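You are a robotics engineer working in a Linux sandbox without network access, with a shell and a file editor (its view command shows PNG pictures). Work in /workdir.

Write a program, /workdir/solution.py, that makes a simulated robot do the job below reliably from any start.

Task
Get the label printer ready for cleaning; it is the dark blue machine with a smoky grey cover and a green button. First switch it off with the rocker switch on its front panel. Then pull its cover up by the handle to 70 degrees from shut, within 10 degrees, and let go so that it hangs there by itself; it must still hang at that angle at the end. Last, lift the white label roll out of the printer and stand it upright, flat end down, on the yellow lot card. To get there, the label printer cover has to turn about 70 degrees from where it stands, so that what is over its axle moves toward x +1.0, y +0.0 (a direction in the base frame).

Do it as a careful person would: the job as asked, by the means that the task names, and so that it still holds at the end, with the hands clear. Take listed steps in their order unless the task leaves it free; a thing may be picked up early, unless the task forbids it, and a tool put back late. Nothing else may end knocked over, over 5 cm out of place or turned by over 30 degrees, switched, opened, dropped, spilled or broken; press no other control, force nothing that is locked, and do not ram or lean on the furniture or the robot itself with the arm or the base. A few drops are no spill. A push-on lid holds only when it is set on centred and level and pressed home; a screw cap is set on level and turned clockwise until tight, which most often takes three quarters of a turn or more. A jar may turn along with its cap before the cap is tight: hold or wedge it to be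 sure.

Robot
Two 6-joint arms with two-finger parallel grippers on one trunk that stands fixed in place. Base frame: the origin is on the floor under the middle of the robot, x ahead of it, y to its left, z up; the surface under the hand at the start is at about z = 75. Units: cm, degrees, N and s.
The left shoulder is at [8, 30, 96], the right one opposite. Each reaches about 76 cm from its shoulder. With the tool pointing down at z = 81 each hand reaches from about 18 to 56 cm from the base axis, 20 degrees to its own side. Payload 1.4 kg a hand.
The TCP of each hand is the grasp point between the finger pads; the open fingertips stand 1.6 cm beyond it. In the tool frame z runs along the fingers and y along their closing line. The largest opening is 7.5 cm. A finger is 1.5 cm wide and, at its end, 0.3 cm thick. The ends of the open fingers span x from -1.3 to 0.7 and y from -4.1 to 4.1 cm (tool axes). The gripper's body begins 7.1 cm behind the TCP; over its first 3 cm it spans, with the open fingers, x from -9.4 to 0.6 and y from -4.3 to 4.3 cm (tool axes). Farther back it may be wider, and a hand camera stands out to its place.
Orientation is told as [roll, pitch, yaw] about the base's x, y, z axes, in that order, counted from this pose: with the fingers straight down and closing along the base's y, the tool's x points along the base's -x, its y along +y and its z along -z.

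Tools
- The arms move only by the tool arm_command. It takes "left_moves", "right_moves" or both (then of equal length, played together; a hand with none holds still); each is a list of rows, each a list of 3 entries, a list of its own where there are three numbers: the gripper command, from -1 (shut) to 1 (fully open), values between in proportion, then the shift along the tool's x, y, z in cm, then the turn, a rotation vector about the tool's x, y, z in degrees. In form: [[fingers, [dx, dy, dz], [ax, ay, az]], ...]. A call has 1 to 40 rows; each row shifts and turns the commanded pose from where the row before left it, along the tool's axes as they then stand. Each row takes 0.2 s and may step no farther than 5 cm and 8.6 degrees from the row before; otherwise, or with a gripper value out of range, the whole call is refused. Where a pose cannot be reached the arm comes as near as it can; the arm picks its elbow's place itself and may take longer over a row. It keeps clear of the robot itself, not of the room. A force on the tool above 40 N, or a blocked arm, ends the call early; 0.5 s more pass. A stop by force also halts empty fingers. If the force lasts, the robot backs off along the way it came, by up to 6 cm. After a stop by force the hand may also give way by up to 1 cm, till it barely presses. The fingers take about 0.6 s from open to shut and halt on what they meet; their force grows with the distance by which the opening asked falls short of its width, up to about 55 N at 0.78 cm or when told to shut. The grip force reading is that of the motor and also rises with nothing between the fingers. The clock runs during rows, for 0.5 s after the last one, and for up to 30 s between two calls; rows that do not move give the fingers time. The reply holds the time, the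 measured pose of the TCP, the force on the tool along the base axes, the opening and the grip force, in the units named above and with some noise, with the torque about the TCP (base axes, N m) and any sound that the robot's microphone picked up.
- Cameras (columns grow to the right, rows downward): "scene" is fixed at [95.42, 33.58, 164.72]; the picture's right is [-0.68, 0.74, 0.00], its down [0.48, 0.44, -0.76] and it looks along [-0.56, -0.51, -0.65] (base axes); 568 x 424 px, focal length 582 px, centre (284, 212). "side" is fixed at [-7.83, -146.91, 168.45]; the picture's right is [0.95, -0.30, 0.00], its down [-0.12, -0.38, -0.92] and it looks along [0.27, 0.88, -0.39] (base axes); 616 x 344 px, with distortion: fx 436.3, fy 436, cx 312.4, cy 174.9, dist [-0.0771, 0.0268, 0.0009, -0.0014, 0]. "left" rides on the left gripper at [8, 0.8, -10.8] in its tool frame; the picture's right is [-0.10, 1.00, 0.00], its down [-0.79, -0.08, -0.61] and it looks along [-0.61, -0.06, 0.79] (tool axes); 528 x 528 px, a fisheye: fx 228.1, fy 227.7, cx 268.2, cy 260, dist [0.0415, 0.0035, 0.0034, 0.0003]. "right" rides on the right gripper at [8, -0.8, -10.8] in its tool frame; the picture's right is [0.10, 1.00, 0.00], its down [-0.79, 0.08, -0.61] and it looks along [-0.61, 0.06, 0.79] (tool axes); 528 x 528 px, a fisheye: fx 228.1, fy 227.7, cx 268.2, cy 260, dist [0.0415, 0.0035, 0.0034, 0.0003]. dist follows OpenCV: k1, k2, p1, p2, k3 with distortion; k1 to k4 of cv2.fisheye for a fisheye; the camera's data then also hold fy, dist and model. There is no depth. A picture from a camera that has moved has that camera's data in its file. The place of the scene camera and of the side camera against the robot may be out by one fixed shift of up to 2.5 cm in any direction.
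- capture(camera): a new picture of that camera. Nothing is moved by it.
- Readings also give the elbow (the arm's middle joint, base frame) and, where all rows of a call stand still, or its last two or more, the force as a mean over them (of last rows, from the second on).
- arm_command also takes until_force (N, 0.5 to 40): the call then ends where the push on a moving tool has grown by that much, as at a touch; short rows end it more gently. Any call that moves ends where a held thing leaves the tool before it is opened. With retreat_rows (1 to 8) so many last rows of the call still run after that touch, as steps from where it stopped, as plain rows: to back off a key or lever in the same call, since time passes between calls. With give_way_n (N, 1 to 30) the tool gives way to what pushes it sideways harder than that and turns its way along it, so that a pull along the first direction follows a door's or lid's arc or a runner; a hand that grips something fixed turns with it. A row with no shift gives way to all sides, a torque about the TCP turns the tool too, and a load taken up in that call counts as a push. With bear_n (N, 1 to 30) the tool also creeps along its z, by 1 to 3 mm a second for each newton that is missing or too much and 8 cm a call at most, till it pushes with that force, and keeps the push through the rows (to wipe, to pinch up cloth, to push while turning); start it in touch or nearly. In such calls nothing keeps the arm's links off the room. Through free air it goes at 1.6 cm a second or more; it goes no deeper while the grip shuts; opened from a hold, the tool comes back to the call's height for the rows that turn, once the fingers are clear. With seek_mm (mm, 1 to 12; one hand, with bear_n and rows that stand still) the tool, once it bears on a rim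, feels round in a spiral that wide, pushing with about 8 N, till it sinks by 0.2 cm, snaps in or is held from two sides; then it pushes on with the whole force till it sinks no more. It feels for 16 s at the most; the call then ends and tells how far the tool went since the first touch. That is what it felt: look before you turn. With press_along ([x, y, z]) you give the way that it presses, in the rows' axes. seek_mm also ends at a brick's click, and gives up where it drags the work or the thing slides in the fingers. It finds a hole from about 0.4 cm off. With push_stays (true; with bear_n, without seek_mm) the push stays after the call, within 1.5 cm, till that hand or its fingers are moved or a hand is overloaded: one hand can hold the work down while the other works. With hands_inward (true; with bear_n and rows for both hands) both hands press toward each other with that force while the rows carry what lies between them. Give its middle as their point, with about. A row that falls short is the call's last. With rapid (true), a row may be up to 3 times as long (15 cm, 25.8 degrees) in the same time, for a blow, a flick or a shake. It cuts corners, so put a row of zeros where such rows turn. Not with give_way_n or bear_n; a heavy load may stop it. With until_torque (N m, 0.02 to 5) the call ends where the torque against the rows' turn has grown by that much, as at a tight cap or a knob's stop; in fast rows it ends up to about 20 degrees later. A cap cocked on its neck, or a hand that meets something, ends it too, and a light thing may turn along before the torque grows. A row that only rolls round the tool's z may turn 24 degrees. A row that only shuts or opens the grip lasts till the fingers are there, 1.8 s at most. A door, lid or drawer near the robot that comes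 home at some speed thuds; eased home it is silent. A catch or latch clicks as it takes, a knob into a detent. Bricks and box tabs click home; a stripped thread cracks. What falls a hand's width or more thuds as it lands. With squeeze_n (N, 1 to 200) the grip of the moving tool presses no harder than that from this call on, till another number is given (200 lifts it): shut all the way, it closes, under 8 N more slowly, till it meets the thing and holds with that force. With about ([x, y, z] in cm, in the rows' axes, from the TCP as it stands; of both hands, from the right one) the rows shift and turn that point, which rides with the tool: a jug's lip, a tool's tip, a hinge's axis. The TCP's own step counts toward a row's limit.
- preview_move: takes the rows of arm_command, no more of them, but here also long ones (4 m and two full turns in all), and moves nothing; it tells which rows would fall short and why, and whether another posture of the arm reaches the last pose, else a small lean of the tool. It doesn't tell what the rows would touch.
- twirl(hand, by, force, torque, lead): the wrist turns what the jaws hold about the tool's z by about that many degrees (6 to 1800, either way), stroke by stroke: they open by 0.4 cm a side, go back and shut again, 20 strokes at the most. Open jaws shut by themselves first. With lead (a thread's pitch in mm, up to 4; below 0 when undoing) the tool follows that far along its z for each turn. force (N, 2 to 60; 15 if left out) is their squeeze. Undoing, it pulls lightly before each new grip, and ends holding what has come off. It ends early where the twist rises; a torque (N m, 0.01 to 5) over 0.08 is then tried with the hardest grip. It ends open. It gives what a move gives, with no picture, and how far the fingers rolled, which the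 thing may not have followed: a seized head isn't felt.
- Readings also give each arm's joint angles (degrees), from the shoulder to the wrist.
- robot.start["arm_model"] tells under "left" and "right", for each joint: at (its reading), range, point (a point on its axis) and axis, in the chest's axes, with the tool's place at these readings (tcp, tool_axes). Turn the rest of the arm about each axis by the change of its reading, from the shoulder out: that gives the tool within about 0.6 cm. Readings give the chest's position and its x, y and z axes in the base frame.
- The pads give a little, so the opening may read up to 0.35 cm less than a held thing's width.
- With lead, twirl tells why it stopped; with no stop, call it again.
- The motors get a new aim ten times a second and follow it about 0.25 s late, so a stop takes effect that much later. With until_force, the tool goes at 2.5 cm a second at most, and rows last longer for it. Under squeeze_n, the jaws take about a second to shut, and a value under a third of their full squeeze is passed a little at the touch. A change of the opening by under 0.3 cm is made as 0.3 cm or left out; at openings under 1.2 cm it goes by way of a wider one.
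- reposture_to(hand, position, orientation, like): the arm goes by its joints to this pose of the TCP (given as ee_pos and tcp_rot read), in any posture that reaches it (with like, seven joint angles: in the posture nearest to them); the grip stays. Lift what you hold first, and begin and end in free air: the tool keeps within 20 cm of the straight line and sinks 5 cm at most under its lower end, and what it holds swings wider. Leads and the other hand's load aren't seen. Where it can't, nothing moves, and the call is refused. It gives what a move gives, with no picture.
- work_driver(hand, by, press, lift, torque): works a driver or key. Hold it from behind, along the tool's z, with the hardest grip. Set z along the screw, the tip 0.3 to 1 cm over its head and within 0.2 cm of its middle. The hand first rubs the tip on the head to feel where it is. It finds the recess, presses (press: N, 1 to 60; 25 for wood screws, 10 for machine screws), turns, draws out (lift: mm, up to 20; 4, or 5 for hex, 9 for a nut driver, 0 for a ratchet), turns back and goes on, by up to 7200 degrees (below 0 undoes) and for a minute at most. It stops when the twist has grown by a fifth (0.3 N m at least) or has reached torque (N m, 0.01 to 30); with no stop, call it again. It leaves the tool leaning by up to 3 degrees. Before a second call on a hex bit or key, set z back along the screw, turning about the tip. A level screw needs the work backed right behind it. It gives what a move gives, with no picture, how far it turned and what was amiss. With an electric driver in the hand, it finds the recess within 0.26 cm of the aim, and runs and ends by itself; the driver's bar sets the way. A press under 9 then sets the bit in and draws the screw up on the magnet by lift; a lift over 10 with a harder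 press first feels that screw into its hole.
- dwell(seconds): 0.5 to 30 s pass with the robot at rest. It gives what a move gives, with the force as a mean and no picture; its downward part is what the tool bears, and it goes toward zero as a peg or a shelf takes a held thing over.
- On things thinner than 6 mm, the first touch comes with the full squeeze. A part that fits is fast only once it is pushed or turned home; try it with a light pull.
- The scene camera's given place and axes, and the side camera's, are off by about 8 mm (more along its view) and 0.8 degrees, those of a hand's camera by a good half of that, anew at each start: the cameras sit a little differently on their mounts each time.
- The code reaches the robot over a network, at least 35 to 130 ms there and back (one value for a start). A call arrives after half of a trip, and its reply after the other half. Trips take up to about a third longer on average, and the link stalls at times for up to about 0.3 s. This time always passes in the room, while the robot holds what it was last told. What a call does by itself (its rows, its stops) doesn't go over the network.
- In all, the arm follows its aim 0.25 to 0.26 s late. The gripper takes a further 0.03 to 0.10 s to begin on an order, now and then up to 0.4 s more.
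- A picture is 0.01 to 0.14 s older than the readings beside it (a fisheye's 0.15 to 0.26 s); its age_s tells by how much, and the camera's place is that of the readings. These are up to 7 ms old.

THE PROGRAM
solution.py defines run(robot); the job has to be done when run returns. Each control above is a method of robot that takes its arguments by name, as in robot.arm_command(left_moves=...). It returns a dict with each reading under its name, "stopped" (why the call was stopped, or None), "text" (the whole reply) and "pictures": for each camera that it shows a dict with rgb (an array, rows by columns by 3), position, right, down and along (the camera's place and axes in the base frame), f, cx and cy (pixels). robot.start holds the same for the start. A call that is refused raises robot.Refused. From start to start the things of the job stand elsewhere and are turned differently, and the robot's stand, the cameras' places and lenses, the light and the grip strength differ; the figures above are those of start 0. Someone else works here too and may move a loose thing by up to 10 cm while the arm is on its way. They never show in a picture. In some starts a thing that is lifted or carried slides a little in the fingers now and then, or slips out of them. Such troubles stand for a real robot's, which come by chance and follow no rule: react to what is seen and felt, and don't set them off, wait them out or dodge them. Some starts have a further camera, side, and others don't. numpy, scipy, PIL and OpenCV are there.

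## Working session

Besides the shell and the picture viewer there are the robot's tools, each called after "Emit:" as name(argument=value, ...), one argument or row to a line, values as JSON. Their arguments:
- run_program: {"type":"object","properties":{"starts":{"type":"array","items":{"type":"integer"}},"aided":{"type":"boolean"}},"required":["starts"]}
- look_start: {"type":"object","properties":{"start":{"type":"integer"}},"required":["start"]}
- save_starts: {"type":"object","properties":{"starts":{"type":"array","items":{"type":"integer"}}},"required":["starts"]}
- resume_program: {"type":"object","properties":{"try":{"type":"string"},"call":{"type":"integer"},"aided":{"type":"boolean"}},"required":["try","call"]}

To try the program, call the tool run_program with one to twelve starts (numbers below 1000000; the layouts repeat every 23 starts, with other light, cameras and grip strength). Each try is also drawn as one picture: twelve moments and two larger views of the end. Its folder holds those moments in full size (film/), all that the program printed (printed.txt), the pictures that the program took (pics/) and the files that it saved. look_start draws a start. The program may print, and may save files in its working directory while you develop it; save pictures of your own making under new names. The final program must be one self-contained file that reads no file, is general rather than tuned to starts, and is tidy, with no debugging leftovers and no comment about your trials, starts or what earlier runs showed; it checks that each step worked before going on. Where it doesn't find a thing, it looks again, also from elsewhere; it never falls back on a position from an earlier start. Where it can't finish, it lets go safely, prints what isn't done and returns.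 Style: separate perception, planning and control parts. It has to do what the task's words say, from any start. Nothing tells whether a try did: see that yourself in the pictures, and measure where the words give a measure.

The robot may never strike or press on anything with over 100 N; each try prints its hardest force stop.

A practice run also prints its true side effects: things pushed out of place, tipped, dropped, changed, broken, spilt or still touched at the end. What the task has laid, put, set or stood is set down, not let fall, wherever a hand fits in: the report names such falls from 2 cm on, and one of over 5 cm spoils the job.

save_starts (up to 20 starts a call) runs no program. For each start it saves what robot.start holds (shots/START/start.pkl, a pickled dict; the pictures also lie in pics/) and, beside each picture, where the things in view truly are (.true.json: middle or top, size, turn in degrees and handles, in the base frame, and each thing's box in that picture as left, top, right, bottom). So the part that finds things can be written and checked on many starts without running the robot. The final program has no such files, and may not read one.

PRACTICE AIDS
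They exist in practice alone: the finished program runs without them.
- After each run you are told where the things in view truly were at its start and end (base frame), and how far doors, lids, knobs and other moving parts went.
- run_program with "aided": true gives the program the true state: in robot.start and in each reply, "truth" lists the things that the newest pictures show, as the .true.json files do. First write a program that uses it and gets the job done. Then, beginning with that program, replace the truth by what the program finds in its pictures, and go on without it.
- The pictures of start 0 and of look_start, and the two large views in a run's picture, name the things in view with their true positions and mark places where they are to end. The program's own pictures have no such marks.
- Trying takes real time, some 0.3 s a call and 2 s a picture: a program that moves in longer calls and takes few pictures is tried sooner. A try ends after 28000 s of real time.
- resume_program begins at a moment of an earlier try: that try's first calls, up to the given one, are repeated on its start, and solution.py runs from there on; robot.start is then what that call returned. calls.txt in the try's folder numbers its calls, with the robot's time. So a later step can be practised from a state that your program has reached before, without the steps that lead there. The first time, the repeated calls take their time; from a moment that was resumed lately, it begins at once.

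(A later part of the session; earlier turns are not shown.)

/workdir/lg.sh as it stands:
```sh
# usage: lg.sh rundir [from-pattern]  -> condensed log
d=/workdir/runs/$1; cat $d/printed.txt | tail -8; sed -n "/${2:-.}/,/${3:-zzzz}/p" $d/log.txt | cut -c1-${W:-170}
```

Emit:
run_program(
  starts=[6,10,12,13,14,15,17,18],
  aided=true,
)

```text
start 6: the program ran to its end; ended at 138 s after 105 calls; force stops 0; side effects: none; picture: runs/020_start6/film.png
truly, at the start (base frame, cm): label printer power switch middle [48.2, -1.2, 82.8], turned to 50.0 degrees (shut 0.0, open 50.0); label printer cover middle [67.9, -10.0, 92.8], turned to -0.0 degrees (shut 0.0, open 100.0); lot card middle [29.0, -7.0, 75.0], turned -85.0 degrees; date coder heat switch middle [47.3, 34.0, 81.8], turned to -0.0 degrees (shut 0.0, open 50.0); check weigher power switch middle [49.2, -37.2, 82.8], turned to 50.0 degrees (shut 0.0, open 50.0); pre-inked stamp middle [35.0, -21.0, 78.9], turned -90.0 degrees; label printer print button middle [49.0, -17.8, 82.9], slid to -0.0 (shut 0.0, open 0.5); packing list middle [32.0, 20.0, 75.0], its own corners [[23.9, 10.0, 75.0], [38.6, 9.0, 75.0], [40.1, 30.0, 75.0], [25.4, 31.0, 75.0]], 100% lying open; sample pouch middle [32.0, 52.0, 75.2]; check weigher tare button middle [50.0, -58.0, 82.9], slid to -0.0 (shut 0.0, open 0.5); check weigher pan middle [65.5, -48.0, 86.8], slid to -0.0 (shut -0.3, open 1.1); pouch sealer time dial middle [47.9, 62.0, 82.2], turned to 0.0 degrees (shut 0.0, open 120.0); date coder arm middle [70.0, 24.0, 105.8], turned to -0.0 degrees (shut 0.0, open 34.0); pouch sealer power switch middle [48.2, 69.5, 82.8], turned to 50.0 degrees (shut 0.0, open 50.0); sample pouch middle [32.0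, 68.0, 75.2]; code scanner power switch middle [49.2, -72.0, 82.8], turned to 50.0 degrees (shut 0.0, open 50.0)
truly, at the end (base frame, cm): label printer power switch middle [47.3, -1.2, 81.8], turned to -0.0 degrees (shut 0.0, open 50.0); label printer cover middle [75.8, -10.0, 101.8], turned to 70.8 degrees (shut 0.0, open 100.0); started label roll middle [29.1, -6.9, 77.8], turned 174.0 degrees; lot card middle [29.1, -6.9, 75.0], turned -85.0 degrees; date coder heat switch middle [47.3, 34.0, 81.8], turned to -0.0 degrees (shut 0.0, open 50.0); packing list middle [32.0, 20.0, 75.0], its own corners [[23.9, 10.0, 75.0], [38.6, 9.0, 75.0], [40.1, 30.0, 75.0], [25.4, 31.0, 75.0]], 100% lying open; label printer print button middle [49.0, -17.8, 82.9], slid to -0.0 (shut 0.0, open 0.5); sample pouch middle [32.0, 52.0, 75.2]; pre-inked stamp middle [35.0, -21.0, 78.9], turned -90.0 degrees; pouch sealer time dial middle [47.9, 62.0, 82.2], turned to 0.0 degrees (shut 0.0, open 120.0); date coder arm middle [70.0, 24.0, 105.8], turned to -0.0 degrees (shut 0.0, open 34.0); check weigher power switch middle [49.2, -37.2, 82.8], turned to 50.0 degrees (shut 0.0, open 50.0); pouch sealer power switch middle [48.2, 69.5, 82.8], turned to 50.0 degrees (shut 0.0, open 50.0); sample pouch middle [32.0, 68.0, 75.2]
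truly, parts that move: label printer power switch turns from 0 (shut) to 50 (open) degrees: 50 at the start, -0 to 50 on the way, -0 at the end; label printer cover turns from 0 (shut) to 100 (open) degrees: -0 at the start, -0 to 71.1 on the way, 70.8 at the end; date coder heat switch turns from 0 (shut) to 50 (open) degrees: -0 at the start, -0 to -0 on the way, -0 at the end; check weigher power switch turns from 0 (shut) to 50 (open) degrees: 50 at the start, 50 to 50 on the way, 50 at the end; label printer print button slides from 0 (shut) to 5 (open) mm: -0 at the start, -0 to -0 on the way, -0 at the end; check weigher tare button slides from 0 (shut) to 5 (open) mm: -0 at the start, -0 to -0 on the way, -0 at the end; check weigher pan slides from -3 (shut) to 11 (open) mm: -0 at the start, -0 to -0 on the way, -0 at the end; pouch sealer time dial turns from 0 (shut) to 120 (open) degrees: 0 at the start, 0 to 0 on the way, 0 at the end
The printer is off, its cover hangs at 72 degrees and the roll stands on the lot card.

start 10: the program ran to its end; ended at 170 s after 131 calls; force stops 0; side effects: none; picture: runs/020_start10/film.png
truly, at the start (base frame, cm): label printer power switch middle [48.2, 3.8, 82.8], turned to 50.0 degrees (shut 0.0, open 50.0); label printer cover middle [67.9, -5.0, 92.8], turned to -0.0 degrees (shut 0.0, open 100.0); lot card middle [29.0, -2.0, 75.0], turned -85.0 degrees; check weigher power switch middle [49.2, -32.2, 82.8], turned to 50.0 degrees (shut 0.0, open 50.0); date coder heat switch middle [47.3, 39.0, 81.8], turned to -0.0 degrees (shut 0.0, open 50.0); packing list middle [32.0, 25.0, 75.0], its own corners [[23.9, 15.0, 75.0], [38.6, 14.0, 75.0], [40.1, 35.0, 75.0], [25.4,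 36.0, 75.0]], 100% lying open; pre-inked stamp middle [35.0, -16.0, 78.9], turned -90.0 degrees; label printer print button middle [49.0, -12.8, 82.9], slid to -0.0 (shut 0.0, open 0.5); check weigher tare button middle [50.0, -53.0, 82.9], slid to -0.0 (shut 0.0, open 0.5); check weigher pan middle [65.5, -43.0, 86.8], slid to -0.0 (shut -0.3, open 1.1); sample pouch middle [32.0, 57.0, 75.2]; date coder arm middle [70.0, 29.0, 105.8], turned to -0.0 degrees (shut 0.0, open 34.0); pouch sealer time dial middle [47.9, 67.0, 82.2], turned to 0.0 degrees (shut 0.0, open 120.0); code scanner power switch middle [49.2, -67.0, 82.8], turned to 50.0 degrees (shut 0.0, open 50.0)
truly, at the end (base frame, cm): label printer power switch middle [47.3, 3.8, 81.8], turned to -0.0 degrees (shut 0.0, open 50.0); label printer cover middle [75.5, -5.0, 101.7], turned to 68.8 degrees (shut 0.0, open 100.0); started label roll middle [29.1, -1.8, 77.8], turned -104.0 degrees; lot card middle [29.3, -1.7, 75.0], turned -85.0 degrees; date coder heat switch middle [47.3, 39.0, 81.8], turned to -0.0 degrees (shut 0.0, open 50.0); packing list middle [32.0, 25.0, 75.0], its own corners [[23.9, 15.0, 75.0], [38.6, 14.0, 75.0], [40.1, 35.0, 75.0], [25.4, 36.0, 75.0]], 100% lying open; label printer print button middle [49.0, -12.8, 82.9], slid to -0.0 (shut 0.0, open 0.5); sample pouch middle [32.0, 57.0, 75.2]; pre-inked stamp middle [35.0, -16.0, 78.9], turned -90.0 degrees; date coder arm middle [70.0, 29.0, 105.8], turned to -0.0 degrees (shut 0.0, open 34.0); check weigher power switch middle [49.2, -32.2, 82.8], turned to 50.0 degrees (shut 0.0, open 50.0); pouch sealer time dial middle [47.9, 67.0, 82.2], turned to 0.0 degrees (shut 0.0, open 120.0)
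truly, parts that move: label printer power switch turns from 0 (shut) to 50 (open) degrees: 50 at the start, -0 to 50 on the way, -0 at the end; label printer cover turns from 0 (shut) to 100 (open) degrees: -0 at the start, -0 to 69.2 on the way, 68.8 at the end; check weigher power switch turns from 0 (shut) to 50 (open) degrees: 50 at the start, 50 to 50 on the way, 50 at the end; date coder heat switch turns from 0 (shut) to 50 (open) degrees: -0 at the start, -0 to -0 on the way, -0 at the end; label printer print button slides from 0 (shut) to 5 (open) mm: -0 at the start, -0 to -0 on the way, -0 at the end; check weigher tare button slides from 0 (shut) to 5 (open) mm: -0 at the start, -0 to -0 on the way, -0 at the end; check weigher pan slides from -3 (shut) to 11 (open) mm: -0 at the start, -0 to -0 on the way, -0 at the end; date coder arm turns from 0 (shut) to 34 (open) degrees: -0 at the start, -0 to -0 on the way, -0 at the end
The printer is off, its cover hangs at 69 degrees and the roll stands on the lot card.

start 12: the program ran to its end; ended at 168 s after 133 calls; force stops 0; side effects: none; picture: runs/020_start12/film.png
truly, at the start (base frame, cm): label printer power switch middle [48.2, -1.2, 82.8], turned to 50.0 degrees (shut 0.0, open 50.0); label printer cover middle [67.9, -10.0, 92.8], turned to -0.0 degrees (shut 0.0, open 100.0); lot card middle [29.0, -7.0, 75.0], turned -85.0 degrees; date coder heat switch middle [47.3, 34.0, 81.8], turned to -0.0 degrees (shut 0.0, open 50.0); check weigher power switch middle [49.2, -37.2, 82.8], turned to 50.0 degrees (shut 0.0, open 50.0); pre-inked stamp middle [35.0, -21.0, 78.9], turned -90.0 degrees; label printer print button middle [49.0, -17.8, 82.9], slid to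 -0.0 (shut 0.0, open 0.5); packing list middle [32.0, 20.0, 75.0], its own corners [[23.9, 10.0, 75.0], [38.6, 9.0, 75.0], [40.1, 30.0, 75.0], [25.4, 31.0, 75.0]], 100% lying open; sample pouch middle [32.0, 52.0, 75.2]; check weigher tare button middle [50.0, -58.0, 82.9], slid to -0.0 (shut 0.0, open 0.5); check weigher pan middle [65.5, -48.0, 86.8], slid to -0.0 (shut -0.3, open 1.1); pouch sealer time dial middle [47.9, 62.0, 82.2], turned to 0.0 degrees (shut 0.0, open 120.0); date coder arm middle [70.0, 24.0, 105.8], turned to -0.0 degrees (shut 0.0, open 34.0); pouch sealer power switch middle [48.2, 69.5, 82.8], turned to 50.0 degrees (shut 0.0, open 50.0); sample pouch middle [32.0, 68.0, 75.2]; code scanner power switch middle [49.2, -72.0, 82.8], turned to 50.0 degrees (shut 0.0, open 50.0)
truly, at the end (base frame, cm): label printer power switch middle [47.3, -1.2, 81.8], turned to -0.0 degrees (shut 0.0, open 50.0); label printer cover middle [75.5, -10.0, 101.7], turned to 69.2 degrees (shut 0.0, open 100.0); started label roll middle [28.8, -7.1, 77.8], turned 82.0 degrees; lot card middle [29.0, -7.0, 75.0], turned -85.0 degrees; date coder heat switch middle [47.3, 34.0, 81.8], turned to -0.0 degrees (shut 0.0, open 50.0); packing list middle [32.0, 20.0, 75.0], its own corners [[23.9, 10.0, 75.0], [38.6, 9.0, 75.0], [40.1, 30.0, 75.0], [25.4, 31.0, 75.0]], 100% lying open; label printer print button middle [49.0, -17.8, 82.9], slid to -0.0 (shut 0.0, open 0.5); sample pouch middle [32.0, 52.0, 75.2]; pre-inked stamp middle [35.0, -21.0, 78.9], turned -90.0 degrees; pouch sealer time dial middle [47.9, 62.0, 82.2], turned to 0.0 degrees (shut 0.0, open 120.0); date coder arm middle [70.0, 24.0, 105.8], turned to -0.0 degrees (shut 0.0, open 34.0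); check weigher power switch middle [49.2, -37.2, 82.8], turned to 50.0 degrees (shut 0.0, open 50.0); pouch sealer power switch middle [48.2, 69.5, 82.8], turned to 50.0 degrees (shut 0.0, open 50.0); sample pouch middle [32.0, 68.0, 75.2]
truly, parts that move: label printer power switch turns from 0 (shut) to 50 (open) degrees: 50 at the start, -0 to 50 on the way, -0 at the end; label printer cover turns from 0 (shut) to 100 (open) degrees: -0 at the start, -0 to 69.6 on the way, 69.2 at the end; date coder heat switch turns from 0 (shut) to 50 (open) degrees: -0 at the start, -0 to -0 on the way, -0 at the end; check weigher power switch turns from 0 (shut) to 50 (open) degrees: 50 at the start, 50 to 50 on the way, 50 at the end; label printer print button slides from 0 (shut) to 5 (open) mm: -0 at the start, -0 to -0 on the way, -0 at the end; check weigher tare button slides from 0 (shut) to 5 (open) mm: -0 at the start, -0 to -0 on the way, -0 at the end; check weigher pan slides from -3 (shut) to 11 (open) mm: -0 at the start, -0 to -0 on the way, -0 at the end; pouch sealer time dial turns from 0 (shut) to 120 (open) degrees: 0 at the start, 0 to 0 on the way, 0 at the end
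The printer is off, its cover hangs at 71 degrees and the roll stands on the lot card.

start 13: the program ran to its end; ended at 177 s after 133 calls; force stops 0; side effects: none; picture: runs/020_start13/film.png
truly, at the start (base frame, cm): label printer power switch middle [48.2, -1.2, 82.8], turned to 50.0 degrees (shut 0.0, open 50.0); label printer cover middle [67.9, -10.0, 92.8], turned to -0.0 degrees (shut 0.0, open 100.0); lot card middle [29.0, -7.0, 75.0], turned -85.0 degrees; date coder heat switch middle [47.3, 34.0, 81.8], turned to -0.0 degrees (shut 0.0, open 50.0); check weigher power switch middle [49.2, -37.2, 82.8], turned to 50.0 degrees (shut 0.0, open 50.0); pre-inked stamp middle [35.0, -21.0, 78.9], turned -90.0 degrees; label printer print button middle [49.0, -17.8, 82.9], slid to -0.0 (shut 0.0, open 0.5); packing list middle [32.0, 20.0, 75.0], its own corners [[23.9, 10.0, 75.0], [38.6, 9.0, 75.0], [40.1, 30.0, 75.0], [25.4, 31.0, 75.0]], 100% lying open; sample pouch middle [32.0, 52.0, 75.2]; check weigher tare button middle [50.0, -58.0, 82.9], slid to -0.0 (shut 0.0, open 0.5); check weigher pan middle [65.5, -48.0, 86.8], slid to -0.0 (shut -0.3, open 1.1); pouch sealer time dial middle [47.9, 62.0, 82.2], turned to 0.0 degrees (shut 0.0, open 120.0); date coder arm middle [70.0, 24.0, 105.8], turned to -0.0 degrees (shut 0.0, open 34.0); pouch sealer power switch middle [48.2, 69.5, 82.8], turned to 50.0 degrees (shut 0.0, open 50.0); sample pouch middle [32.0, 68.0, 75.2]; code scanner power switch middle [49.2, -72.0, 82.8], turned to 50.0 degrees (shut 0.0, open 50.0)
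truly, at the end (base frame, cm): label printer power switch middle [47.3, -1.2, 81.8], turned to -0.0 degrees (shut 0.0, open 50.0); label printer cover middle [75.4, -10.0, 101.7], turned to 68.5 degrees (shut 0.0, open 100.0); lot card middle [29.4, -6.5, 75.0], turned -87.0 degrees; date coder heat switch middle [47.3, 34.0, 81.8], turned to -0.0 degrees (shut 0.0, open 50.0); packing list middle [32.0, 20.0, 75.0], its own corners [[23.9, 10.0, 75.0], [38.6, 9.0, 75.0], [40.1, 30.0, 75.0], [25.4, 31.0, 75.0]], 100% lying open; label printer print button middle [49.0, -17.8, 82.9], slid to -0.0 (shut 0.0, open 0.5); sample pouch middle [32.0, 52.0, 75.2]; pre-inked stamp middle [35.0, -21.0, 78.9], turned -90.0 degrees; pouch sealer time dial middle [47.9, 62.0, 82.2], turned to 0.0 degrees (shut 0.0, open 120.0); date coder arm middle [70.0, 24.0, 105.8], turned to -0.0 degrees (shut 0.0, open 34.0); check weigher power switch middle [49.2, -37.2, 82.8], turned to 50.0 degrees (shut 0.0, open 50.0); pouch sealer power switch middle [48.2, 69.5, 82.8], turned to 50.0 degrees (shut 0.0, open 50.0); sample pouch middle [32.0, 68.0, 75.2]
truly, parts that move: label printer power switch turns from 0 (shut) to 50 (open) degrees: 50 at the start, -0 to 50 on the way, -0 at the end; label printer cover turns from 0 (shut) to 100 (open) degrees: -0 at the start, -0 to 68.8 on the way, 68.5 at the end; date coder heat switch turns from 0 (shut) to 50 (open) degrees: -0 at the start, -0 to -0 on the way, -0 at the end; check weigher power switch turns from 0 (shut) to 50 (open) degrees: 50 at the start, 50 to 50 on the way, 50 at the end; label printer print button slides from 0 (shut) to 5 (open) mm: -0 at the start, -0 to -0 on the way, -0 at the end; check weigher tare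 button slides from 0 (shut) to 5 (open) mm: -0 at the start, -0 to -0 on the way, -0 at the end; check weigher pan slides from -3 (shut) to 11 (open) mm: -0 at the start, -0 to -0 on the way, -0 at the end; pouch sealer time dial turns from 0 (shut) to 120 (open) degrees: 0 at the start, 0 to 0 on the way, 0 at the end
The printer is off, its cover hangs at 71 degrees and the roll stands on the lot card.

start 14: the program ran to its end; ended at 146 s after 111 calls; force stops 0; side effects: none; picture: runs/020_start14/film.png
truly, at the start (base frame, cm): label printer power switch middle [48.2, -1.2, 82.8], turned to 50.0 degrees (shut 0.0, open 50.0); label printer cover middle [67.9, -10.0, 92.8], turned to -0.0 degrees (shut 0.0, open 100.0); lot card middle [29.0, -7.0, 75.0], turned -85.0 degrees; date coder heat switch middle [47.3, 34.0, 81.8], turned to -0.0 degrees (shut 0.0, open 50.0); check weigher power switch middle [49.2, -37.2, 82.8], turned to 50.0 degrees (shut 0.0, open 50.0); pre-inked stamp middle [35.0, -21.0, 78.9], turned -90.0 degrees; label printer print button middle [49.0, -17.8, 82.9], slid to -0.0 (shut 0.0, open 0.5); packing list middle [32.0, 20.0, 75.0], its own corners [[23.9, 10.0, 75.0], [38.6, 9.0, 75.0], [40.1, 30.0, 75.0], [25.4, 31.0, 75.0]], 100% lying open; sample pouch middle [32.0, 52.0, 75.2]; check weigher tare button middle [50.0, -58.0, 82.9], slid to -0.0 (shut 0.0, open 0.5); check weigher pan middle [65.5, -48.0, 86.8], slid to -0.0 (shut -0.3, open 1.1); pouch sealer time dial middle [47.9, 62.0, 82.2], turned to 0.0 degrees (shut 0.0, open 120.0); date coder arm middle [70.0, 24.0, 105.8], turned to -0.0 degrees (shut 0.0, open 34.0); pouch sealer power switch middle [48.2, 69.5, 82.8], turned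 to 50.0 degrees (shut 0.0, open 50.0); sample pouch middle [32.0, 68.0, 75.2]; code scanner power switch middle [49.2, -72.0, 82.8], turned to 50.0 degrees (shut 0.0, open 50.0)
truly, at the end (base frame, cm): label printer power switch middle [47.3, -1.2, 81.8], turned to -0.0 degrees (shut 0.0, open 50.0); label printer cover middle [75.5, -10.0, 101.7], turned to 69.0 degrees (shut 0.0, open 100.0); started label roll middle [29.1, -6.7, 77.8], turned 176.0 degrees; lot card middle [29.0, -7.0, 75.0], turned -85.0 degrees; date coder heat switch middle [47.3, 34.0, 81.8], turned to -0.0 degrees (shut 0.0, open 50.0); packing list middle [32.0, 20.0, 75.0], its own corners [[23.9, 10.0, 75.0], [38.6, 9.0, 75.0], [40.1, 30.0, 75.0], [25.4, 31.0, 75.0]], 100% lying open; label printer print button middle [49.0, -17.8, 82.9], slid to -0.0 (shut 0.0, open 0.5); sample pouch middle [32.0, 52.0, 75.2]; pre-inked stamp middle [35.0, -21.0, 78.9], turned -90.0 degrees; pouch sealer time dial middle [47.9, 62.0, 82.2], turned to 0.0 degrees (shut 0.0, open 120.0); date coder arm middle [70.0, 24.0, 105.8], turned to -0.0 degrees (shut 0.0, open 34.0); check weigher power switch middle [49.2, -37.2, 82.8], turned to 50.0 degrees (shut 0.0, open 50.0); pouch sealer power switch middle [48.2, 69.5, 82.8], turned to 50.0 degrees (shut 0.0, open 50.0); sample pouch middle [32.0, 68.0, 75.2]
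truly, parts that move: label printer power switch turns from 0 (shut) to 50 (open) degrees: 50 at the start, -0 to 50 on the way, -0 at the end; label printer cover turns from 0 (shut) to 100 (open) degrees: -0 at the start, -0 to 69.2 on the way, 69 at the end; date coder heat switch turns from 0 (shut) to 50 (open) degrees: -0 at the start, -0 to -0 on the way, -0 at the end; check weigher power switch turns from 0 (shut) to 50 (open) degrees: 50 at the start, 50 to 50 on the way, 50 at the end; label printer print button slides from 0 (shut) to 5 (open) mm: -0 at the start, -0 to -0 on the way, -0 at the end; check weigher tare button slides from 0 (shut) to 5 (open) mm: -0 at the start, -0 to -0 on the way, -0 at the end; check weigher pan slides from -3 (shut) to 11 (open) mm: -0 at the start, -0 to -0 on the way, -0 at the end; pouch sealer time dial turns from 0 (shut) to 120 (open) degrees: 0 at the start, 0 to 0 on the way, 0 at the end
The printer is off, its cover hangs at 70 degrees and the roll stands on the lot card.

start 15: the program ran to its end; ended at 174 s after 130 calls; force stops 0; side effects: none; picture: runs/020_start15/film.png
truly, at the start (base frame, cm): label printer power switch middle [48.2, -1.2, 82.8], turned to 50.0 degrees (shut 0.0, open 50.0); label printer cover middle [67.9, -10.0, 92.8], turned to -0.0 degrees (shut 0.0, open 100.0); lot card middle [29.0, -7.0, 75.0], turned -85.0 degrees; date coder heat switch middle [47.3, 34.0, 81.8], turned to -0.0 degrees (shut 0.0, open 50.0); pre-inked stamp middle [35.0, -21.0, 78.9], turned -90.0 degrees; label printer print button middle [49.0, -17.8, 82.9], slid to -0.0 (shut 0.0, open 0.5); packing list middle [32.0, 20.0, 75.0], its own corners [[23.9, 10.0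, 75.0], [38.6, 9.0, 75.0], [40.1, 30.0, 75.0], [25.4, 31.0, 75.0]], 100% lying open; sample pouch middle [32.0, 52.0, 75.2]; check weigher tare button middle [50.0, -58.0, 82.9], slid to -0.0 (shut 0.0, open 0.5); check weigher pan middle [65.5, -48.0, 86.8], slid to -0.0 (shut -0.3, open 1.1); pouch sealer time dial middle [47.9, 62.0, 82.2], turned to 0.0 degrees (shut 0.0, open 120.0); date coder arm middle [70.0, 24.0, 105.8], turned to -0.0 degrees (shut 0.0, open 34.0); pouch sealer power switch middle [48.2, 69.5, 82.8], turned to 50.0 degrees (shut 0.0, open 50.0); sample pouch middle [32.0, 68.0, 75.2]; code scanner power switch middle [49.2, -72.0, 82.8], turned to 50.0 degrees (shut 0.0, open 50.0)
truly, at the end (base frame, cm): label printer power switch middle [47.3, -1.2, 81.8], turned to -0.0 degrees (shut 0.0, open 50.0); label printer cover middle [75.6, -10.0, 101.8], turned to 69.6 degrees (shut 0.0, open 100.0); started label roll middle [28.8, -7.3, 77.8], turned -89.0 degrees; lot card middle [29.1, -6.9, 75.0], turned -85.0 degrees; date coder heat switch middle [47.3, 34.0, 81.8], turned to -0.0 degrees (shut 0.0, open 50.0); packing list middle [32.0, 20.0, 75.0], its own corners [[23.9, 10.0, 75.0], [38.6, 9.0, 75.0], [40.1, 30.0, 75.0], [25.4, 31.0, 75.0]], 100% lying open; label printer print button middle [49.0, -17.8, 82.9], slid to -0.0 (shut 0.0, open 0.5); sample pouch middle [32.0, 52.0, 75.2]; pre-inked stamp middle [35.0, -21.0, 78.9], turned -90.0 degrees; pouch sealer time dial middle [47.9, 62.0, 82.2], turned to 0.0 degrees (shut 0.0, open 120.0); date coder arm middle [70.0, 24.0, 105.8], turned to -0.0 degrees (shut 0.0, open 34.0); check weigher power switch middle [49.2, -37.2, 82.8], turned to 50.0 degrees (shut 0.0, open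 50.0); pouch sealer power switch middle [48.2, 69.5, 82.8], turned to 50.0 degrees (shut 0.0, open 50.0); sample pouch middle [32.0, 68.0, 75.2]
truly, parts that move: label printer power switch turns from 0 (shut) to 50 (open) degrees: 50 at the start, -0 to 50 on the way, -0 at the end; label printer cover turns from 0 (shut) to 100 (open) degrees: -0 at the start, -0 to 69.8 on the way, 69.6 at the end; date coder heat switch turns from 0 (shut) to 50 (open) degrees: -0 at the start, -0 to -0 on the way, -0 at the end; label printer print button slides from 0 (shut) to 5 (open) mm: -0 at the start, -0 to -0 on the way, -0 at the end; check weigher tare button slides from 0 (shut) to 5 (open) mm: -0 at the start, -0 to -0 on the way, -0 at the end; check weigher pan slides from -3 (shut) to 11 (open) mm: -0 at the start, -0 to -0 on the way, -0 at the end; pouch sealer time dial turns from 0 (shut) to 120 (open) degrees: 0 at the start, 0 to 0 on the way, 0 at the end; date coder arm turns from 0 (shut) to 34 (open) degrees: -0 at the start, -0 to -0 on the way, -0 at the end
The printer is off, its cover hangs at 70 degrees and the roll stands on the lot card.

start 17: the program ran to its end; ended at 165 s after 130 calls; force stops 1, the hardest at 40 N; side effects: none; picture: runs/020_start17/film.png
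truly, at the start (base frame, cm): label printer power switch middle [48.2, -1.2, 82.8], turned to 50.0 degrees (shut 0.0, open 50.0); label printer cover middle [67.9, -10.0, 92.8], turned to -0.0 degrees (shut 0.0, open 100.0); lot card middle [29.0, -7.0, 75.0], turned -85.0 degrees; date coder heat switch middle [47.3, 34.0, 81.8], turned to -0.0 degrees (shut 0.0, open 50.0); check weigher power switch middle [49.2, -37.2, 82.8], turned to 50.0 degrees (shut 0.0, open 50.0); pre-inked stamp middle [35.0, -21.0, 78.9], turned -90.0 degrees; label printer print button middle [49.0, -17.8, 82.9], slid to -0.0 (shut 0.0, open 0.5); packing list middle [32.0, 20.0, 75.0], its own corners [[23.9, 10.0, 75.0], [38.6, 9.0, 75.0], [40.1, 30.0, 75.0], [25.4, 31.0, 75.0]], 100% lying open; sample pouch middle [32.0, 52.0, 75.2]; check weigher tare button middle [50.0, -58.0, 82.9], slid to -0.0 (shut 0.0, open 0.5); check weigher pan middle [65.5, -48.0, 86.8], slid to -0.0 (shut -0.3, open 1.1); pouch sealer time dial middle [47.9, 62.0, 82.2], turned to 0.0 degrees (shut 0.0, open 120.0); date coder arm middle [70.0, 24.0, 105.8], turned to -0.0 degrees (shut 0.0, open 34.0); pouch sealer power switch middle [48.2, 69.5, 82.8], turned to 50.0 degrees (shut 0.0, open 50.0); sample pouch middle [32.0, 68.0, 75.2]; code scanner power switch middle [49.2, -72.0, 82.8], turned to 50.0 degrees (shut 0.0, open 50.0)
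truly, at the end (base frame, cm): label printer power switch middle [47.3, -1.2, 81.8], turned to -0.0 degrees (shut 0.0, open 50.0); label printer cover middle [74.7, -10.0, 101.5], turned to 64.3 degrees (shut 0.0, open 100.0); started label roll middle [29.0, -6.7, 77.8], turned -57.0 degrees; lot card middle [29.2, -6.8, 75.0], turned -85.0 degrees; date coder heat switch middle [47.3, 34.0, 81.8], turned to -0.0 degrees (shut 0.0, open 50.0); packing list middle [32.0, 20.0, 75.0], its own corners [[23.9, 10.0, 75.0], [38.6, 9.0, 75.0], [40.1, 30.0, 75.0], [25.4, 31.0, 75.0]], 100% lying open; label printer print button middle [49.0, -17.8, 82.9], slid to -0.0 (shut 0.0, open 0.5); sample pouch middle [32.0, 52.0, 75.2]; pre-inked stamp middle [35.0, -21.0, 78.9], turned -90.0 degrees; pouch sealer time dial middle [47.9, 62.0, 82.2], turned to 0.0 degrees (shut 0.0, open 120.0); date coder arm middle [70.0, 24.0, 105.8], turned to -0.0 degrees (shut 0.0, open 34.0); check weigher power switch middle [49.2, -37.2, 82.8], turned to 50.0 degrees (shut 0.0, open 50.0); pouch sealer power switch middle [48.2, 69.5, 82.8], turned to 50.0 degrees (shut 0.0, open 50.0); sample pouch middle [32.0, 68.0, 75.2]
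truly, parts that move: label printer power switch turns from 0 (shut) to 50 (open) degrees: 50 at the start, -0 to 50 on the way, -0 at the end; label printer cover turns from 0 (shut) to 100 (open) degrees: -0 at the start, -0 to 69.3 on the way, 64.3 at the end; date coder heat switch turns from 0 (shut) to 50 (open) degrees: -0 at the start, -0 to -0 on the way, -0 at the end; check weigher power switch turns from 0 (shut) to 50 (open) degrees: 50 at the start, 50 to 50 on the way, 50 at the end; label printer print button slides from 0 (shut) to 5 (open) mm: -0 at the start, -0 to -0 on the way, -0 at the end; check weigher tare button slides from 0 (shut) to 5 (open) mm: -0 at the start, -0 to -0 on the way, -0 at the end; check weigher pan slides from -3 (shut) to 11 (open) mm: -0 at the start, -0 to -0 on the way, -0 at the end; pouch sealer time dial turns from 0 (shut) to 120 (open) degrees: 0 at the start, 0 to 0 on the way, 0 at the end
solution.py:1272: RuntimeWarning: invalid value encountered in arcsin
  log('t',L['clock'],'at',P.p,'dip %.0f h %.0f'%(np.degrees(-np.arcsin(P.R[2,2])),bearing(P.R[:,2])),'lag',(s.reading.p-s.told.p).round(1),'F',np.round(L['right_wrist_force']).astype(int),'w',L['right_gripper_width'],L['stopped'] or '',[l for l in L['text'].split('\n') if not l.startswith(('left_','right_','chest','clock','right joints'))] or '')
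The printer is off, its cover hangs at 67 degrees and the roll stands on the lot card.

start 18: the program ran to its end; ended at 147 s after 120 calls; force stops 0; side effects: none; picture: runs/020_start18/film.png
truly, at the start (base frame, cm): label printer power switch middle [43.2, -11.2, 82.8], turned to 50.0 degrees (shut 0.0, open 50.0); label printer cover middle [62.9, -20.0, 92.8], turned to -0.0 degrees (shut 0.0, open 100.0); lot card middle [24.0, -17.0, 75.0], turned -85.0 degrees; label printer print button middle [44.0, -27.8, 82.9], slid to -0.0 (shut 0.0, open 0.5); date coder heat switch middle [42.3, 24.0, 81.8], turned to -0.0 degrees (shut 0.0, open 50.0); pre-inked stamp middle [30.0, -31.0, 78.9], turned -90.0 degrees; check weigher power switch middle [44.2, -47.2, 82.8], turned to 50.0 degrees (shut 0.0, open 50.0); sample pouch middle [27.0, 42.0, 75.2]; pouch sealer time dial middle [42.9, 52.0, 82.2], turned to 0.0 degrees (shut 0.0, open 120.0); packing list middle [27.0, 10.0, 75.0], its own corners [[18.9, 0.0, 75.0], [33.6, -1.0, 75.0], [35.1, 20.0, 75.0], [20.4, 21.0, 75.0]], 100% lying open; pouch sealer power switch middle [43.2, 59.5, 82.8], turned to 50.0 degrees (shut 0.0, open 50.0); sample pouch middle [27.0, 58.0, 75.2]; pouch sealer arm middle [62.4, 55.0, 96.4], turned to -0.0 degrees (shut 0.0, open 32.0); date coder arm middle [65.0, 14.0, 105.8], turned to -0.0 degrees (shut 0.0, open 34.0); check weigher pan middle [60.5, -58.0, 86.8], slid to -0.0 (shut -0.3, open 1.1); weighing cup middle [82.0, -36.5, 79.0], turned -90.0 degrees
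truly, at the end (base frame, cm): label printer power switch middle [42.3, -11.2, 81.8], turned to -0.0 degrees (shut 0.0, open 50.0); label printer cover middle [70.6, -20.0, 101.8], turned to 69.5 degrees (shut 0.0, open 100.0); started label roll middle [24.6, -17.0, 77.8], turned 86.0 degrees; lot card middle [24.1, -17.0, 75.0], turned -85.0 degrees; date coder heat switch middle [42.3, 24.0, 81.8], turned to -0.0 degrees (shut 0.0, open 50.0); sample pouch middle [27.0, 42.0, 75.2]; pouch sealer time dial middle [42.9, 52.0, 82.2], turned to 0.0 degrees (shut 0.0, open 120.0); label printer print button middle [44.0, -27.8, 82.9], slid to -0.0 (shut 0.0, open 0.5); packing list middle [27.0, 10.0, 75.0], its own corners [[18.9, 0.0, 75.0], [33.6, -1.0, 75.0], [35.1, 20.0, 75.0], [20.4, 21.0, 75.0]], 100% lying open; pouch sealer power switch middle [43.2, 59.5, 82.8], turned to 50.0 degrees (shut 0.0, open 50.0); pre-inked stamp middle [30.0, -31.0, 78.9], turned -90.0 degrees; sample pouch middle [27.0, 58.0, 75.2]; pouch sealer arm middle [62.4, 55.0, 96.4], turned to -0.0 degrees (shut 0.0, open 32.0); date coder arm middle [65.0, 14.0, 105.8], turned to -0.0 degrees (shut 0.0, open 34.0); check weigher power switch middle [44.2, -47.2, 82.8], turned to 50.0 degrees (shut 0.0, open 50.0)
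truly, parts that move: label printer power switch turns from 0 (shut) to 50 (open) degrees: 50 at the start, -0 to 50 on the way, -0 at the end; label printer cover turns from 0 (shut) to 100 (open) degrees: -0 at the start, -0 to 69.8 on the way, 69.5 at the end; label printer print button slides from 0 (shut) to 5 (open) mm: -0 at the start, -0 to -0 on the way, -0 at the end; date coder heat switch turns from 0 (shut) to 50 (open) degrees: -0 at the start, -0 to -0 on the way, -0 at the end; check weigher power switch turns from 0 (shut) to 50 (open) degrees: 50 at the start, 50 to 50 on the way, 50 at the end; pouch sealer time dial turns from 0 (shut) to 120 (open) degrees: 0 at the start, 0 to 0 on the way, 0 at the end; pouch sealer power switch turns from 0 (shut) to 50 (open) degrees: 50 at the start, 50 to 50 on the way, 50 at the end; pouch sealer arm turns from 0 (shut) to 32 (open) degrees: -0 at the start, -0 to -0 on the way, -0 at the end
The printer is off, its cover hangs at 71 degrees and the roll stands on the lot card.
```

```bash
cd /workdir; python3 gr.py 020; grep -n -B12 -A14 "stopped in\|force on" runs/020_start17/log.txt | cut -c1-250 | sed 's/switch -0.0  cover//; s/card.*//' | head -60; echo; W=140 bash lg.sh 020_start13 "== set_down"
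```

```text
020_start10  dip 49 rel [-0.07 -2.54 -0.62] gripshift [0.11 0.06 0.02] 2.10 2.10 2.10 2.04 tilt 1 dz 0.13
020_start12  dip 52 rel [-0.01 -2.43 -0.88] gripshift [-0.02  0.05  0.25] 2.30 2.27 2.27 2.27 tilt 2 dz 1.05
020_start13  dip 54 rel [-0.12 -2.62 -1.05] gripshift [ 0.12 -0.01 -0.21] 2.42 2.42 2.42 2.42 tilt 1 dz 1.34
020_start14  dip 49 rel [-0.02 -2.53 -0.97] gripshift [0.19 0.07 0.44] 2.05 2.05 2.05 2.05 tilt 3 dz 0.87
020_start15  dip 51 rel [ 0.   -2.61 -0.86] gripshift [ 0.17 -0.11  0.2 ] 2.48 2.46 2.46 2.44 tilt 2 dz 1.22
020_start17  dip 51 rel [ 0.   -2.46 -0.78] gripshift [ 0.01 -0.   -0.36] 2.15 2.15 2.15 2.15 tilt 1 dz 1.05
020_start18  dip 54 rel [ 0.15 -2.47 -0.92] gripshift [ 0.04 -0.02  0.03] 2.08 2.08 2.08 2.08 tilt 2 dz 0.80
020_start6   dip 51 rel [ 0.07 -2.5  -0.91] gripshift [-0.07 -0.04 -0.13] 2.31 2.31 2.31 2.31 tilt 1 dz 1.45
18-     locate [-0.08  0.25 -0.1 ] [ 0.2 -0.3  0.2]
19-t 13.0 at [-0.22  9.01  4.64] dip 50 h 0 lag [-0.2 -0.   0.3] F [-4 -3 -1] w 0.0  
20-t 14.2 at [0.03 8.97 4.36] dip 49 h 1 lag [0.  0.1 0.7] F [-1  0  1] w 0.0  
21-t 15.1 at [-0.07  8.91  4.15] dip 50 h 1 lag [0.1 0.2 0.7] F [1 0 1] w 0.0  
22-t 16.1 at [-0.17  8.87  3.94] dip 50 h 0 lag [0.1 0.2 0.6] F [0 1 1] w 0.0  
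23-t 17.2 at [-0.5   8.79  3.39] dip 50 h 1 lag [0.1 0.1 0.4] F [4 4 1] w 0.0  
24-t 18.2 at [-0.58  8.81  3.1 ] dip 49 h 1 lag [0.4 0.1 0.4] F [5 1 0] w 0.0  
25-t 19.4 at [-0.71  8.82  3.04] dip 50 h 0 lag [1.5 0.4 1.2] F [ 1 -2  0] w 0.0  
26-t 20.5 at [-0.82  8.89  2.98] dip 50 h 0 lag [2.7 1.  2.4] F [ 3 -1  2] w 0.0  
27-t 21.8 at [-1.41  8.88  2.64] dip 51 h 1 lag [3.4 1.4 3.2] F [4 1 5] w 0.0  
28-t 22.9 at [-1.62  8.86  2.51] dip 50 h 1 lag [4.9 2.  4.6] F [6 2 9] w 0.0  
29-t 24.1 at [-1.78  8.88  2.41] dip 50 h 0 lag [6.3 2.6 5.6] F [4 0 9] w 0.0  
30:t 25.1 at [-1.56  9.06  2.63] dip 49 h 0 lag [0. 0. 0.] F [1 0 1] w 0.0 stopped in row 3 (right hand): the force on the tool passed its limit at 40 N (the readings are from after the stop); the commanded pose is now the measured one ['heard: click
31-t 26.1 at [-2.02  8.8   2.65] dip 52 h 0 lag [-0.8 -0.  -0.2] F [-4 -2  0] w 0.0  ['stops so far: 1, the hardest at 40 N']
32-t 27.1 at [-2.78  8.32  3.01] dip 53 h -1 lag [-0.9 -0.5 -1.7] F [ 0  0 -4] w 0.0  ['stops so far: 1, the hardest at 40 N']
33-t 28.0 at [-2.99  8.31  5.83] dip 53 h -1 lag [-0.5 -0.5 -1.3] F [ 0  0 -1] w 0.0  ['stops so far: 1, the hardest at 40 N']
34-  shot 4  -0.0 
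35-     locate [ 0.12 -0.22 -0.06] [-0.1 -0.  -0.1]
36-     display_is_lit -> False
37-== raise_cover
38-t 30.1 at [-4.1   0.27 19.05] dip 33 h 1 lag [-0.1  0.3 -0.9] F [ 0  3 -1] w 3.0  ['stops so far: 1, the hardest at 40 N']
39-== take_handle
40-t 33.5 at [ 0.73  0.22 15.78] dip 22 h 1 lag [-0.2  0.2 -0.1] F [-1  0  1] w 3.0  ['stops so far: 1, the hardest at 40 N']
41-  shot 5  -0.0 
42-     locate [-0.27  0.18 -0.03] [ 0.5 -0.1  1. ]
43-t 34.8 at [ 3.66 -0.1  13.94] dip 22 h 1 lag [-0.6 -0.1 -0.8] F [-4 -1  2] w 3.0  ['stops so far: 1, the hardest at 40 N']
44-  shot 6  -0.0 

The printer is off, its cover hangs at 71 degrees and the roll stands on the lot card.
== set_down
== hover 9
t 150.3 at [-19.22   0.42   6.71] dip 56 h 39 lag [-0.3 -0.5 -0.6] F [4 2 0] w 2.42  
  shot 13 switch -0.0  cover 68.5 roll [-20.3    1.8    8.05] 1 card [-19.8   3.   -6.4] 0
     locate [ 0.08 -0.4  -0.28] [ 0.6 -0.8  0.1]
     find_card -> P[-20.02   3.07  -6.45]/[0. 0. 5.]
t 152.8 at [-19.19   0.46   1.93] dip 55 h 40 lag [-0.3 -0.4 -0.1] F [1 0 1] w 2.42  
t 154.0 at [-19.24   0.46   1.06] dip 56 h 40 lag [-0.4 -0.5 -0.3] F [-4 -3  0] w 2.42  
t 155.2 at [-18.99   0.7    0.53] dip 56 h 40 lag [-0.3 -0.5 -0.2] F [-1 -3  2] w 2.42  
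t 156.4 at [-18.71   1.04   0.05] dip 55 h 40 lag [-0.1 -0.3  0.1] F [0 0 0] w 2.42  
t 157.4 at [-18.94   0.87  -0.15] dip 55 h 40 lag [-0.2 -0.3 -0. ] F [ 1 -1  2] w 2.42  
== release_roll 4.50
t 158.4 at [-19.19   0.65  -0.81] dip 56 h 40 lag [-0.5 -0.6 -0.3] F [-1 -2  0] w 2.42  
t 159.4 at [-19.08   0.76  -1.05] dip 56 h 40 lag [-0.3 -0.5 -0.1] F [ 0 -1  0] w 2.42  
t 160.4 at [-18.99   0.84  -1.37] dip 56 h 40 lag [-0.3 -0.4 -0.1] F [0 0 1] w 2.42  
t 161.4 at [-18.96   0.88  -1.75] dip 56 h 40 lag [-0.2 -0.3 -0. ] F [1 0 1] w 2.42  
t 162.5 at [-18.82   1.    -2.  ] dip 55 h 40 lag [-0.1 -0.2  0.1] F [ 0 -2  2] w 2.42  
t 163.5 at [-18.63   1.2   -2.06] dip 55 h 40 lag [ 0.1 -0.   0.5] F [ 0 -1  5] w 2.42  
t 164.5 at [-18.32   1.47  -2.08] dip 54 h 40 lag [0.4 0.2 0.9] F [-2 -3 10] w 2.42  
t 165.7 at [-18.32   1.47  -2.03] dip 54 h 40 lag [0.4 0.2 0.2] F [ 2 -1 -2] w 2.42  
t 167.5 at [-18.41   1.34  -2.08] dip 54 h 40 lag [0.3 0.1 0.2] F [ 0  0 -2] w 4.2  
t 169.7 at [-18.88   1.03   0.99] dip 54 h 40 lag [-0.2 -0.3 -0.3] F [ 2  0 -2] w 4.2  
t 171.4 at [-19.4    0.45   9.15] dip 54 h 40 lag [-0.1 -0.1 -0.4] F [ 1  0 -2] w 4.2  
t 173.7 at [-12.34  -0.08  18.22] dip 87 h -2 lag [-0.3 -0.1  0.2] F [-6 -3 -3] w 7.49  
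  shot 14 switch -0.0  cover 68.5 roll [-19.5    3.2   -0.85] 0 card [-19.4   3.5  -6.4] 0
     locate [0.45 0.46 0.51] [ 0.1  1.2 -0.6]
     find_roll -> [-19.67   3.41  -0.65]
     find_card -> P[-19.59   3.69  -6.16]/[0. 0. 3.]
== raise_cover
t 176.5 at [-6.04  0.02 25.73] dip 39 h -0 lag [-0.   0.  -0.3] F [3 2 3] w 7.49  
  shot 15 switch -0.0  cover 68.5 card [-19.4   3.5  -6.4] 0
     locate [-0.6  -0.02 -0.16] [-0.2 -0.7 -0.2]
     measure_cover -> 71.00
```

```bash
cd /workdir; sed "s/\['stops so far.*//; s/switch -0.0  cover//; s/card.*//" runs/020_start17/log.txt | sed -n '/== swing_cover/,/== pinch/p' | awk 'NR<4 || NR>22' | grep -v "w 0.0 *$" | cut -c1-130 | head -50; grep "shot" runs/020_start17/log.txt | awk '{printf "%s ",$6}'
```

```text
== swing_cover
t 44.3 at [ 7.55  0.23 13.52] dip 22 h 1 lag [-0.2  0.2 -1.2] F [ 5  2 -2] w 0.93  
t 45.5 at [ 7.63  0.08 13.59] dip 22 h 1 lag [-0.5 -0.  -2.8] F [ 3  2 -2] w 0.93  
t 68.5 at [21.3   0.01 30.68] dip 6 h -0 lag [-0.1  0.7 -1.6] F [-7 -2 -1] w 0.87  
t 69.5 at [22.36  0.05 31.08] dip 6 h -0 lag [-0.1  0.7 -1.4] F [-9 -1 -1] w 0.87  
t 70.4 at [23.37  0.05 31.43] dip 5 h -1 lag [-0.2  0.7 -1.1] F [-10  -1   0] w 0.89  
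t 71.4 at [24.4   0.03 31.71] dip 5 h -2 lag [-0.2  0.8 -0.8] F [-12  -1   0] w 0.89  
t 72.3 at [25.1   0.04 31.91] dip 4 h -2 lag [-0.4  0.8 -0.6] F [-13   0   0] w 0.89  
t 73.3 at [25.22  0.21 31.94] dip 5 h -2 lag [0.1 0.2 0. ] F [-12  -4  -1] w 0.89  
== leave_handle
t 75.1 at [25.15  0.44 32.2 ] dip 5 h -2 lag [0.  0.4 0.3] F [-9 -2 -1] w 2.98  
t 77.0 at [18.08  1.21 30.88] dip 8 h -1 lag [ 0.9  0.5 -2. ] F [5 2 1] w 2.98  
t 79.0 at [ 0.89  0.25 31.44] dip 17 h 1 lag [ 0.9  0.2 -0.4] F [4 2 1] w 2.98  
t 82.6 at [-5.7  -0.08 25.73] dip 40 h 0 lag [ 0.3 -0.1 -0.3] F [-2 -3 -2] w 7.5  
  shot 7  64.3 roll [21.4  -1.4   8.85] 0 
     locate [-0.23  0.4   0.09] [-0.6 -0.1 -1.2]
     measure_cover -> 67.00
== move_roll
t 85.4 at [-12.09  -0.23  18.04] dip 89 h 4 lag [-0.1 -0.2  0. ] F [-3 -1 -1] w 7.5  
  shot 8  64.3 roll [21.4  -1.4   8.85] 0 
     locate [0.62 0.32 0.49] [-0.9  0.6 -0.4]
     find_
== search_roll
t 87.7 at [ 4.09  0.28 21.85] dip 55 h 1 lag [ 0.1  0.3 -0.2] F [0 1 2] w 7.5  
  shot 9  64.3 roll [21.4  -1.4   8.85] 0 
     locate [-0.5  -0.22 -0.11] [-0.3 -0.4  0.3]
     find_roll -> [21.37 -1.47  8.86]
     plan_pinch -> None
== drag [21.37 -1.47  8.86]
  shot 10  64.3 roll [21.4  -1.4   8.85] 0 
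     locate None
     find_roll -> [21.39 -0.98  8.81]
t 99.8 at [20.32 -1.66 10.5 ] dip 52 h 16 lag [0. 0. 0.] F [ 0 -1  1] w 0.0  ['right hand out of reach, approached as far as the a
== search_roll
t 118.0 at [ 4.13 -0.06 21.76] dip 54 h 1 lag [ 0.1 -0.1 -0.2] F [4 2 2] w 7.5  
  shot 11  64.3 roll [16.7  -0.3   8.85] 0 
     locate [ 0.09 -0.16  0.02] [-0.   0.1 -0.3]
     find_roll -> [16.63 -0.32  8.87]
     plan_pinch -> (50.95 1.83)
== pinch [16.63 -0.32  8.87] 50.95 1.83
-0.0 -0.0 -0.0 -0.0 -0.0 -0.0 -0.0 64.3 64.3 64.3 64.3 64.3 64.3 64.3 64.3 64.3 
```

```bash
cd /workdir; for d in runs/017* runs/019* runs/020*; do echo -n "${d#runs/} "; grep -B2 -A2 -m1 "== leave_handle" $d/log.txt | grep "^t" | sed 's/^t [0-9.]* at \[ *\([-0-9.]*\) *\([-0-9.]*\) *\([-0-9.]*\) *\].*lag \[ *[-0-9.]* *[-0-9.]* *\([-0-9.]*\) *\].*/(\1 \2 \3 lag \4)/' | tr '\n' ' '; echo; done; grep -n "hand out of reach" runs/020_start17/log.txt | cut -c1-400
```

```text
017_start0 (24.66 -0.04 32.1 lag -1.9) (24.55 0.07 32.07 lag -0.) (24.53 0.3 32.35 lag 0.2) (16.83 0.24 32.45 lag -0.3) 
017_start1 (24.93 -0.33 32.18 lag -1.3) (24.86 -0.09 32.18 lag -0.) (24.84 0.06 32.45 lag 0.3) (17.27 0.52 32.18 lag -0.8) 
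017_start16 (24.67 -0.17 32.17 lag -1.) (24.58 -0.01 32.07 lag -0.1) (24.53 0.16 32.46 lag 0.3) (16.96 0.4 32.1 lag -0.8) 
017_start21 (24.71 -0.18 32.21 lag -0.9) (24.66 -0.04 32.24 lag 0.) (24.59 0.16 32.44 lag 0.2) (17. 0.36 32.2 lag -0.7) 
019_start10 (25.09 -0.03 31.97 lag -1.3) (25.01 0.21 31.97 lag 0.) (24.92 0.43 32.15 lag 0.2) (17.31 0.47 31.74 lag -0.8) 
019_start11 (24.93 -0.2 32.25 lag -1.1) (24.85 -0.18 32.22 lag -0.) (24.83 0.09 32.49 lag 0.2) (17.19 0.48 32.27 lag -0.7) 
019_start3 (24.92 -0.24 32.07 lag -1.2) (24.83 -0.02 32.11 lag 0.) (24.8 0.19 32.35 lag 0.3) (17.1 0.44 31.99 lag -0.7) 
019_start4 (24.95 -0.09 32.2 lag -1.3) (24.88 -0.01 32.16 lag -0.) (24.89 0.2 32.42 lag 0.2) (17.31 0.41 32.39 lag -0.5) 
019_start5 (24.67 -0.21 32.15 lag -1.4) (24.61 0.02 32.16 lag 0.) (24.54 0.22 32.51 lag 0.4) (16.75 0.05 32.08 lag -0.7) 
019_start6 (25.1 -0.34 32.42 lag -0.3) (25.04 -0.24 32.42 lag 0.) (24.98 -0.04 32.81 lag 0.4) (17.38 -0.1 32.09 lag -0.9) 
019_start7 (25. -0.17 32.05 lag -1.3) (24.93 -0.02 32.04 lag -0.) (24.88 0.18 32.39 lag 0.3) (17.15 0.32 32.11 lag -0.7) 
019_start8 (24.96 -0.04 32.02 lag -1.1) (24.93 0.08 32.04 lag 0.) (24.94 0.23 32.62 lag 0.6) (17.37 0.55 32.3 lag -0.7) 
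020_start10 (24.83 0.01 32.06 lag -1.2) (24.73 0.34 32. lag -0.1) (24.74 0.32 32.13 lag 0.1) (17.12 0.42 31.72 lag -0.8) 
020_start12 (24.9 -0. 32.01 lag -1.) (24.89 0.12 32.02 lag 0.) (24.88 0.21 32.29 lag 0.3) (17.29 0.3 32.01 lag -0.7) 
020_start13 (24.89 -0.07 32.02 lag -1.7) (24.82 0.15 32.02 lag -0.) (24.73 0.36 32.32 lag 0.3) (16.97 0.31 31.91 lag -0.8) 
020_start14 (24.96 -0.11 32.06 lag -1.5) (24.88 0.1 32.05 lag -0.) (24.82 0.41 32.2 lag 0.1) (17.26 0.58 31.77 lag -0.9) 
020_start15 (24.97 -0.55 32.43 lag -0.5) (24.92 -0.31 32.36 lag -0.1) (24.87 -0.13 32.56 lag 0.1) (17.33 0.19 32.27 lag -0.8) 
020_start17 (25.1 0.04 31.91 lag -0.6) (25.22 0.21 31.94 lag 0.) (25.15 0.44 32.2 lag 0.3) (18.08 1.21 30.88 lag -2.) 
020_start18 (25.06 -0.1 32.12 lag -1.) (25.05 0.02 32.13 lag 0.) (25.01 0.23 32.52 lag 0.4) (17.22 0.17 32.25 lag -0.5) 
020_start6 (25.14 -0.37 32.44 lag -0.3) (25.09 -0.23 32.46 lag 0.) (25.06 -0.13 32.8 lag 0.4) (17.42 -0.15 32.18 lag -0.9) 
109:t 99.8 at [20.32 -1.66 10.5 ] dip 52 h 16 lag [0. 0. 0.] F [ 0 -1  1] w 0.0  ['right hand out of reach, approached as far as the arm can: row 1 (row 1: the arm is stretched; short by 0.5 cm and 0.0 degrees)', 'stops so far: 1, the hardest at 40 N']
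```

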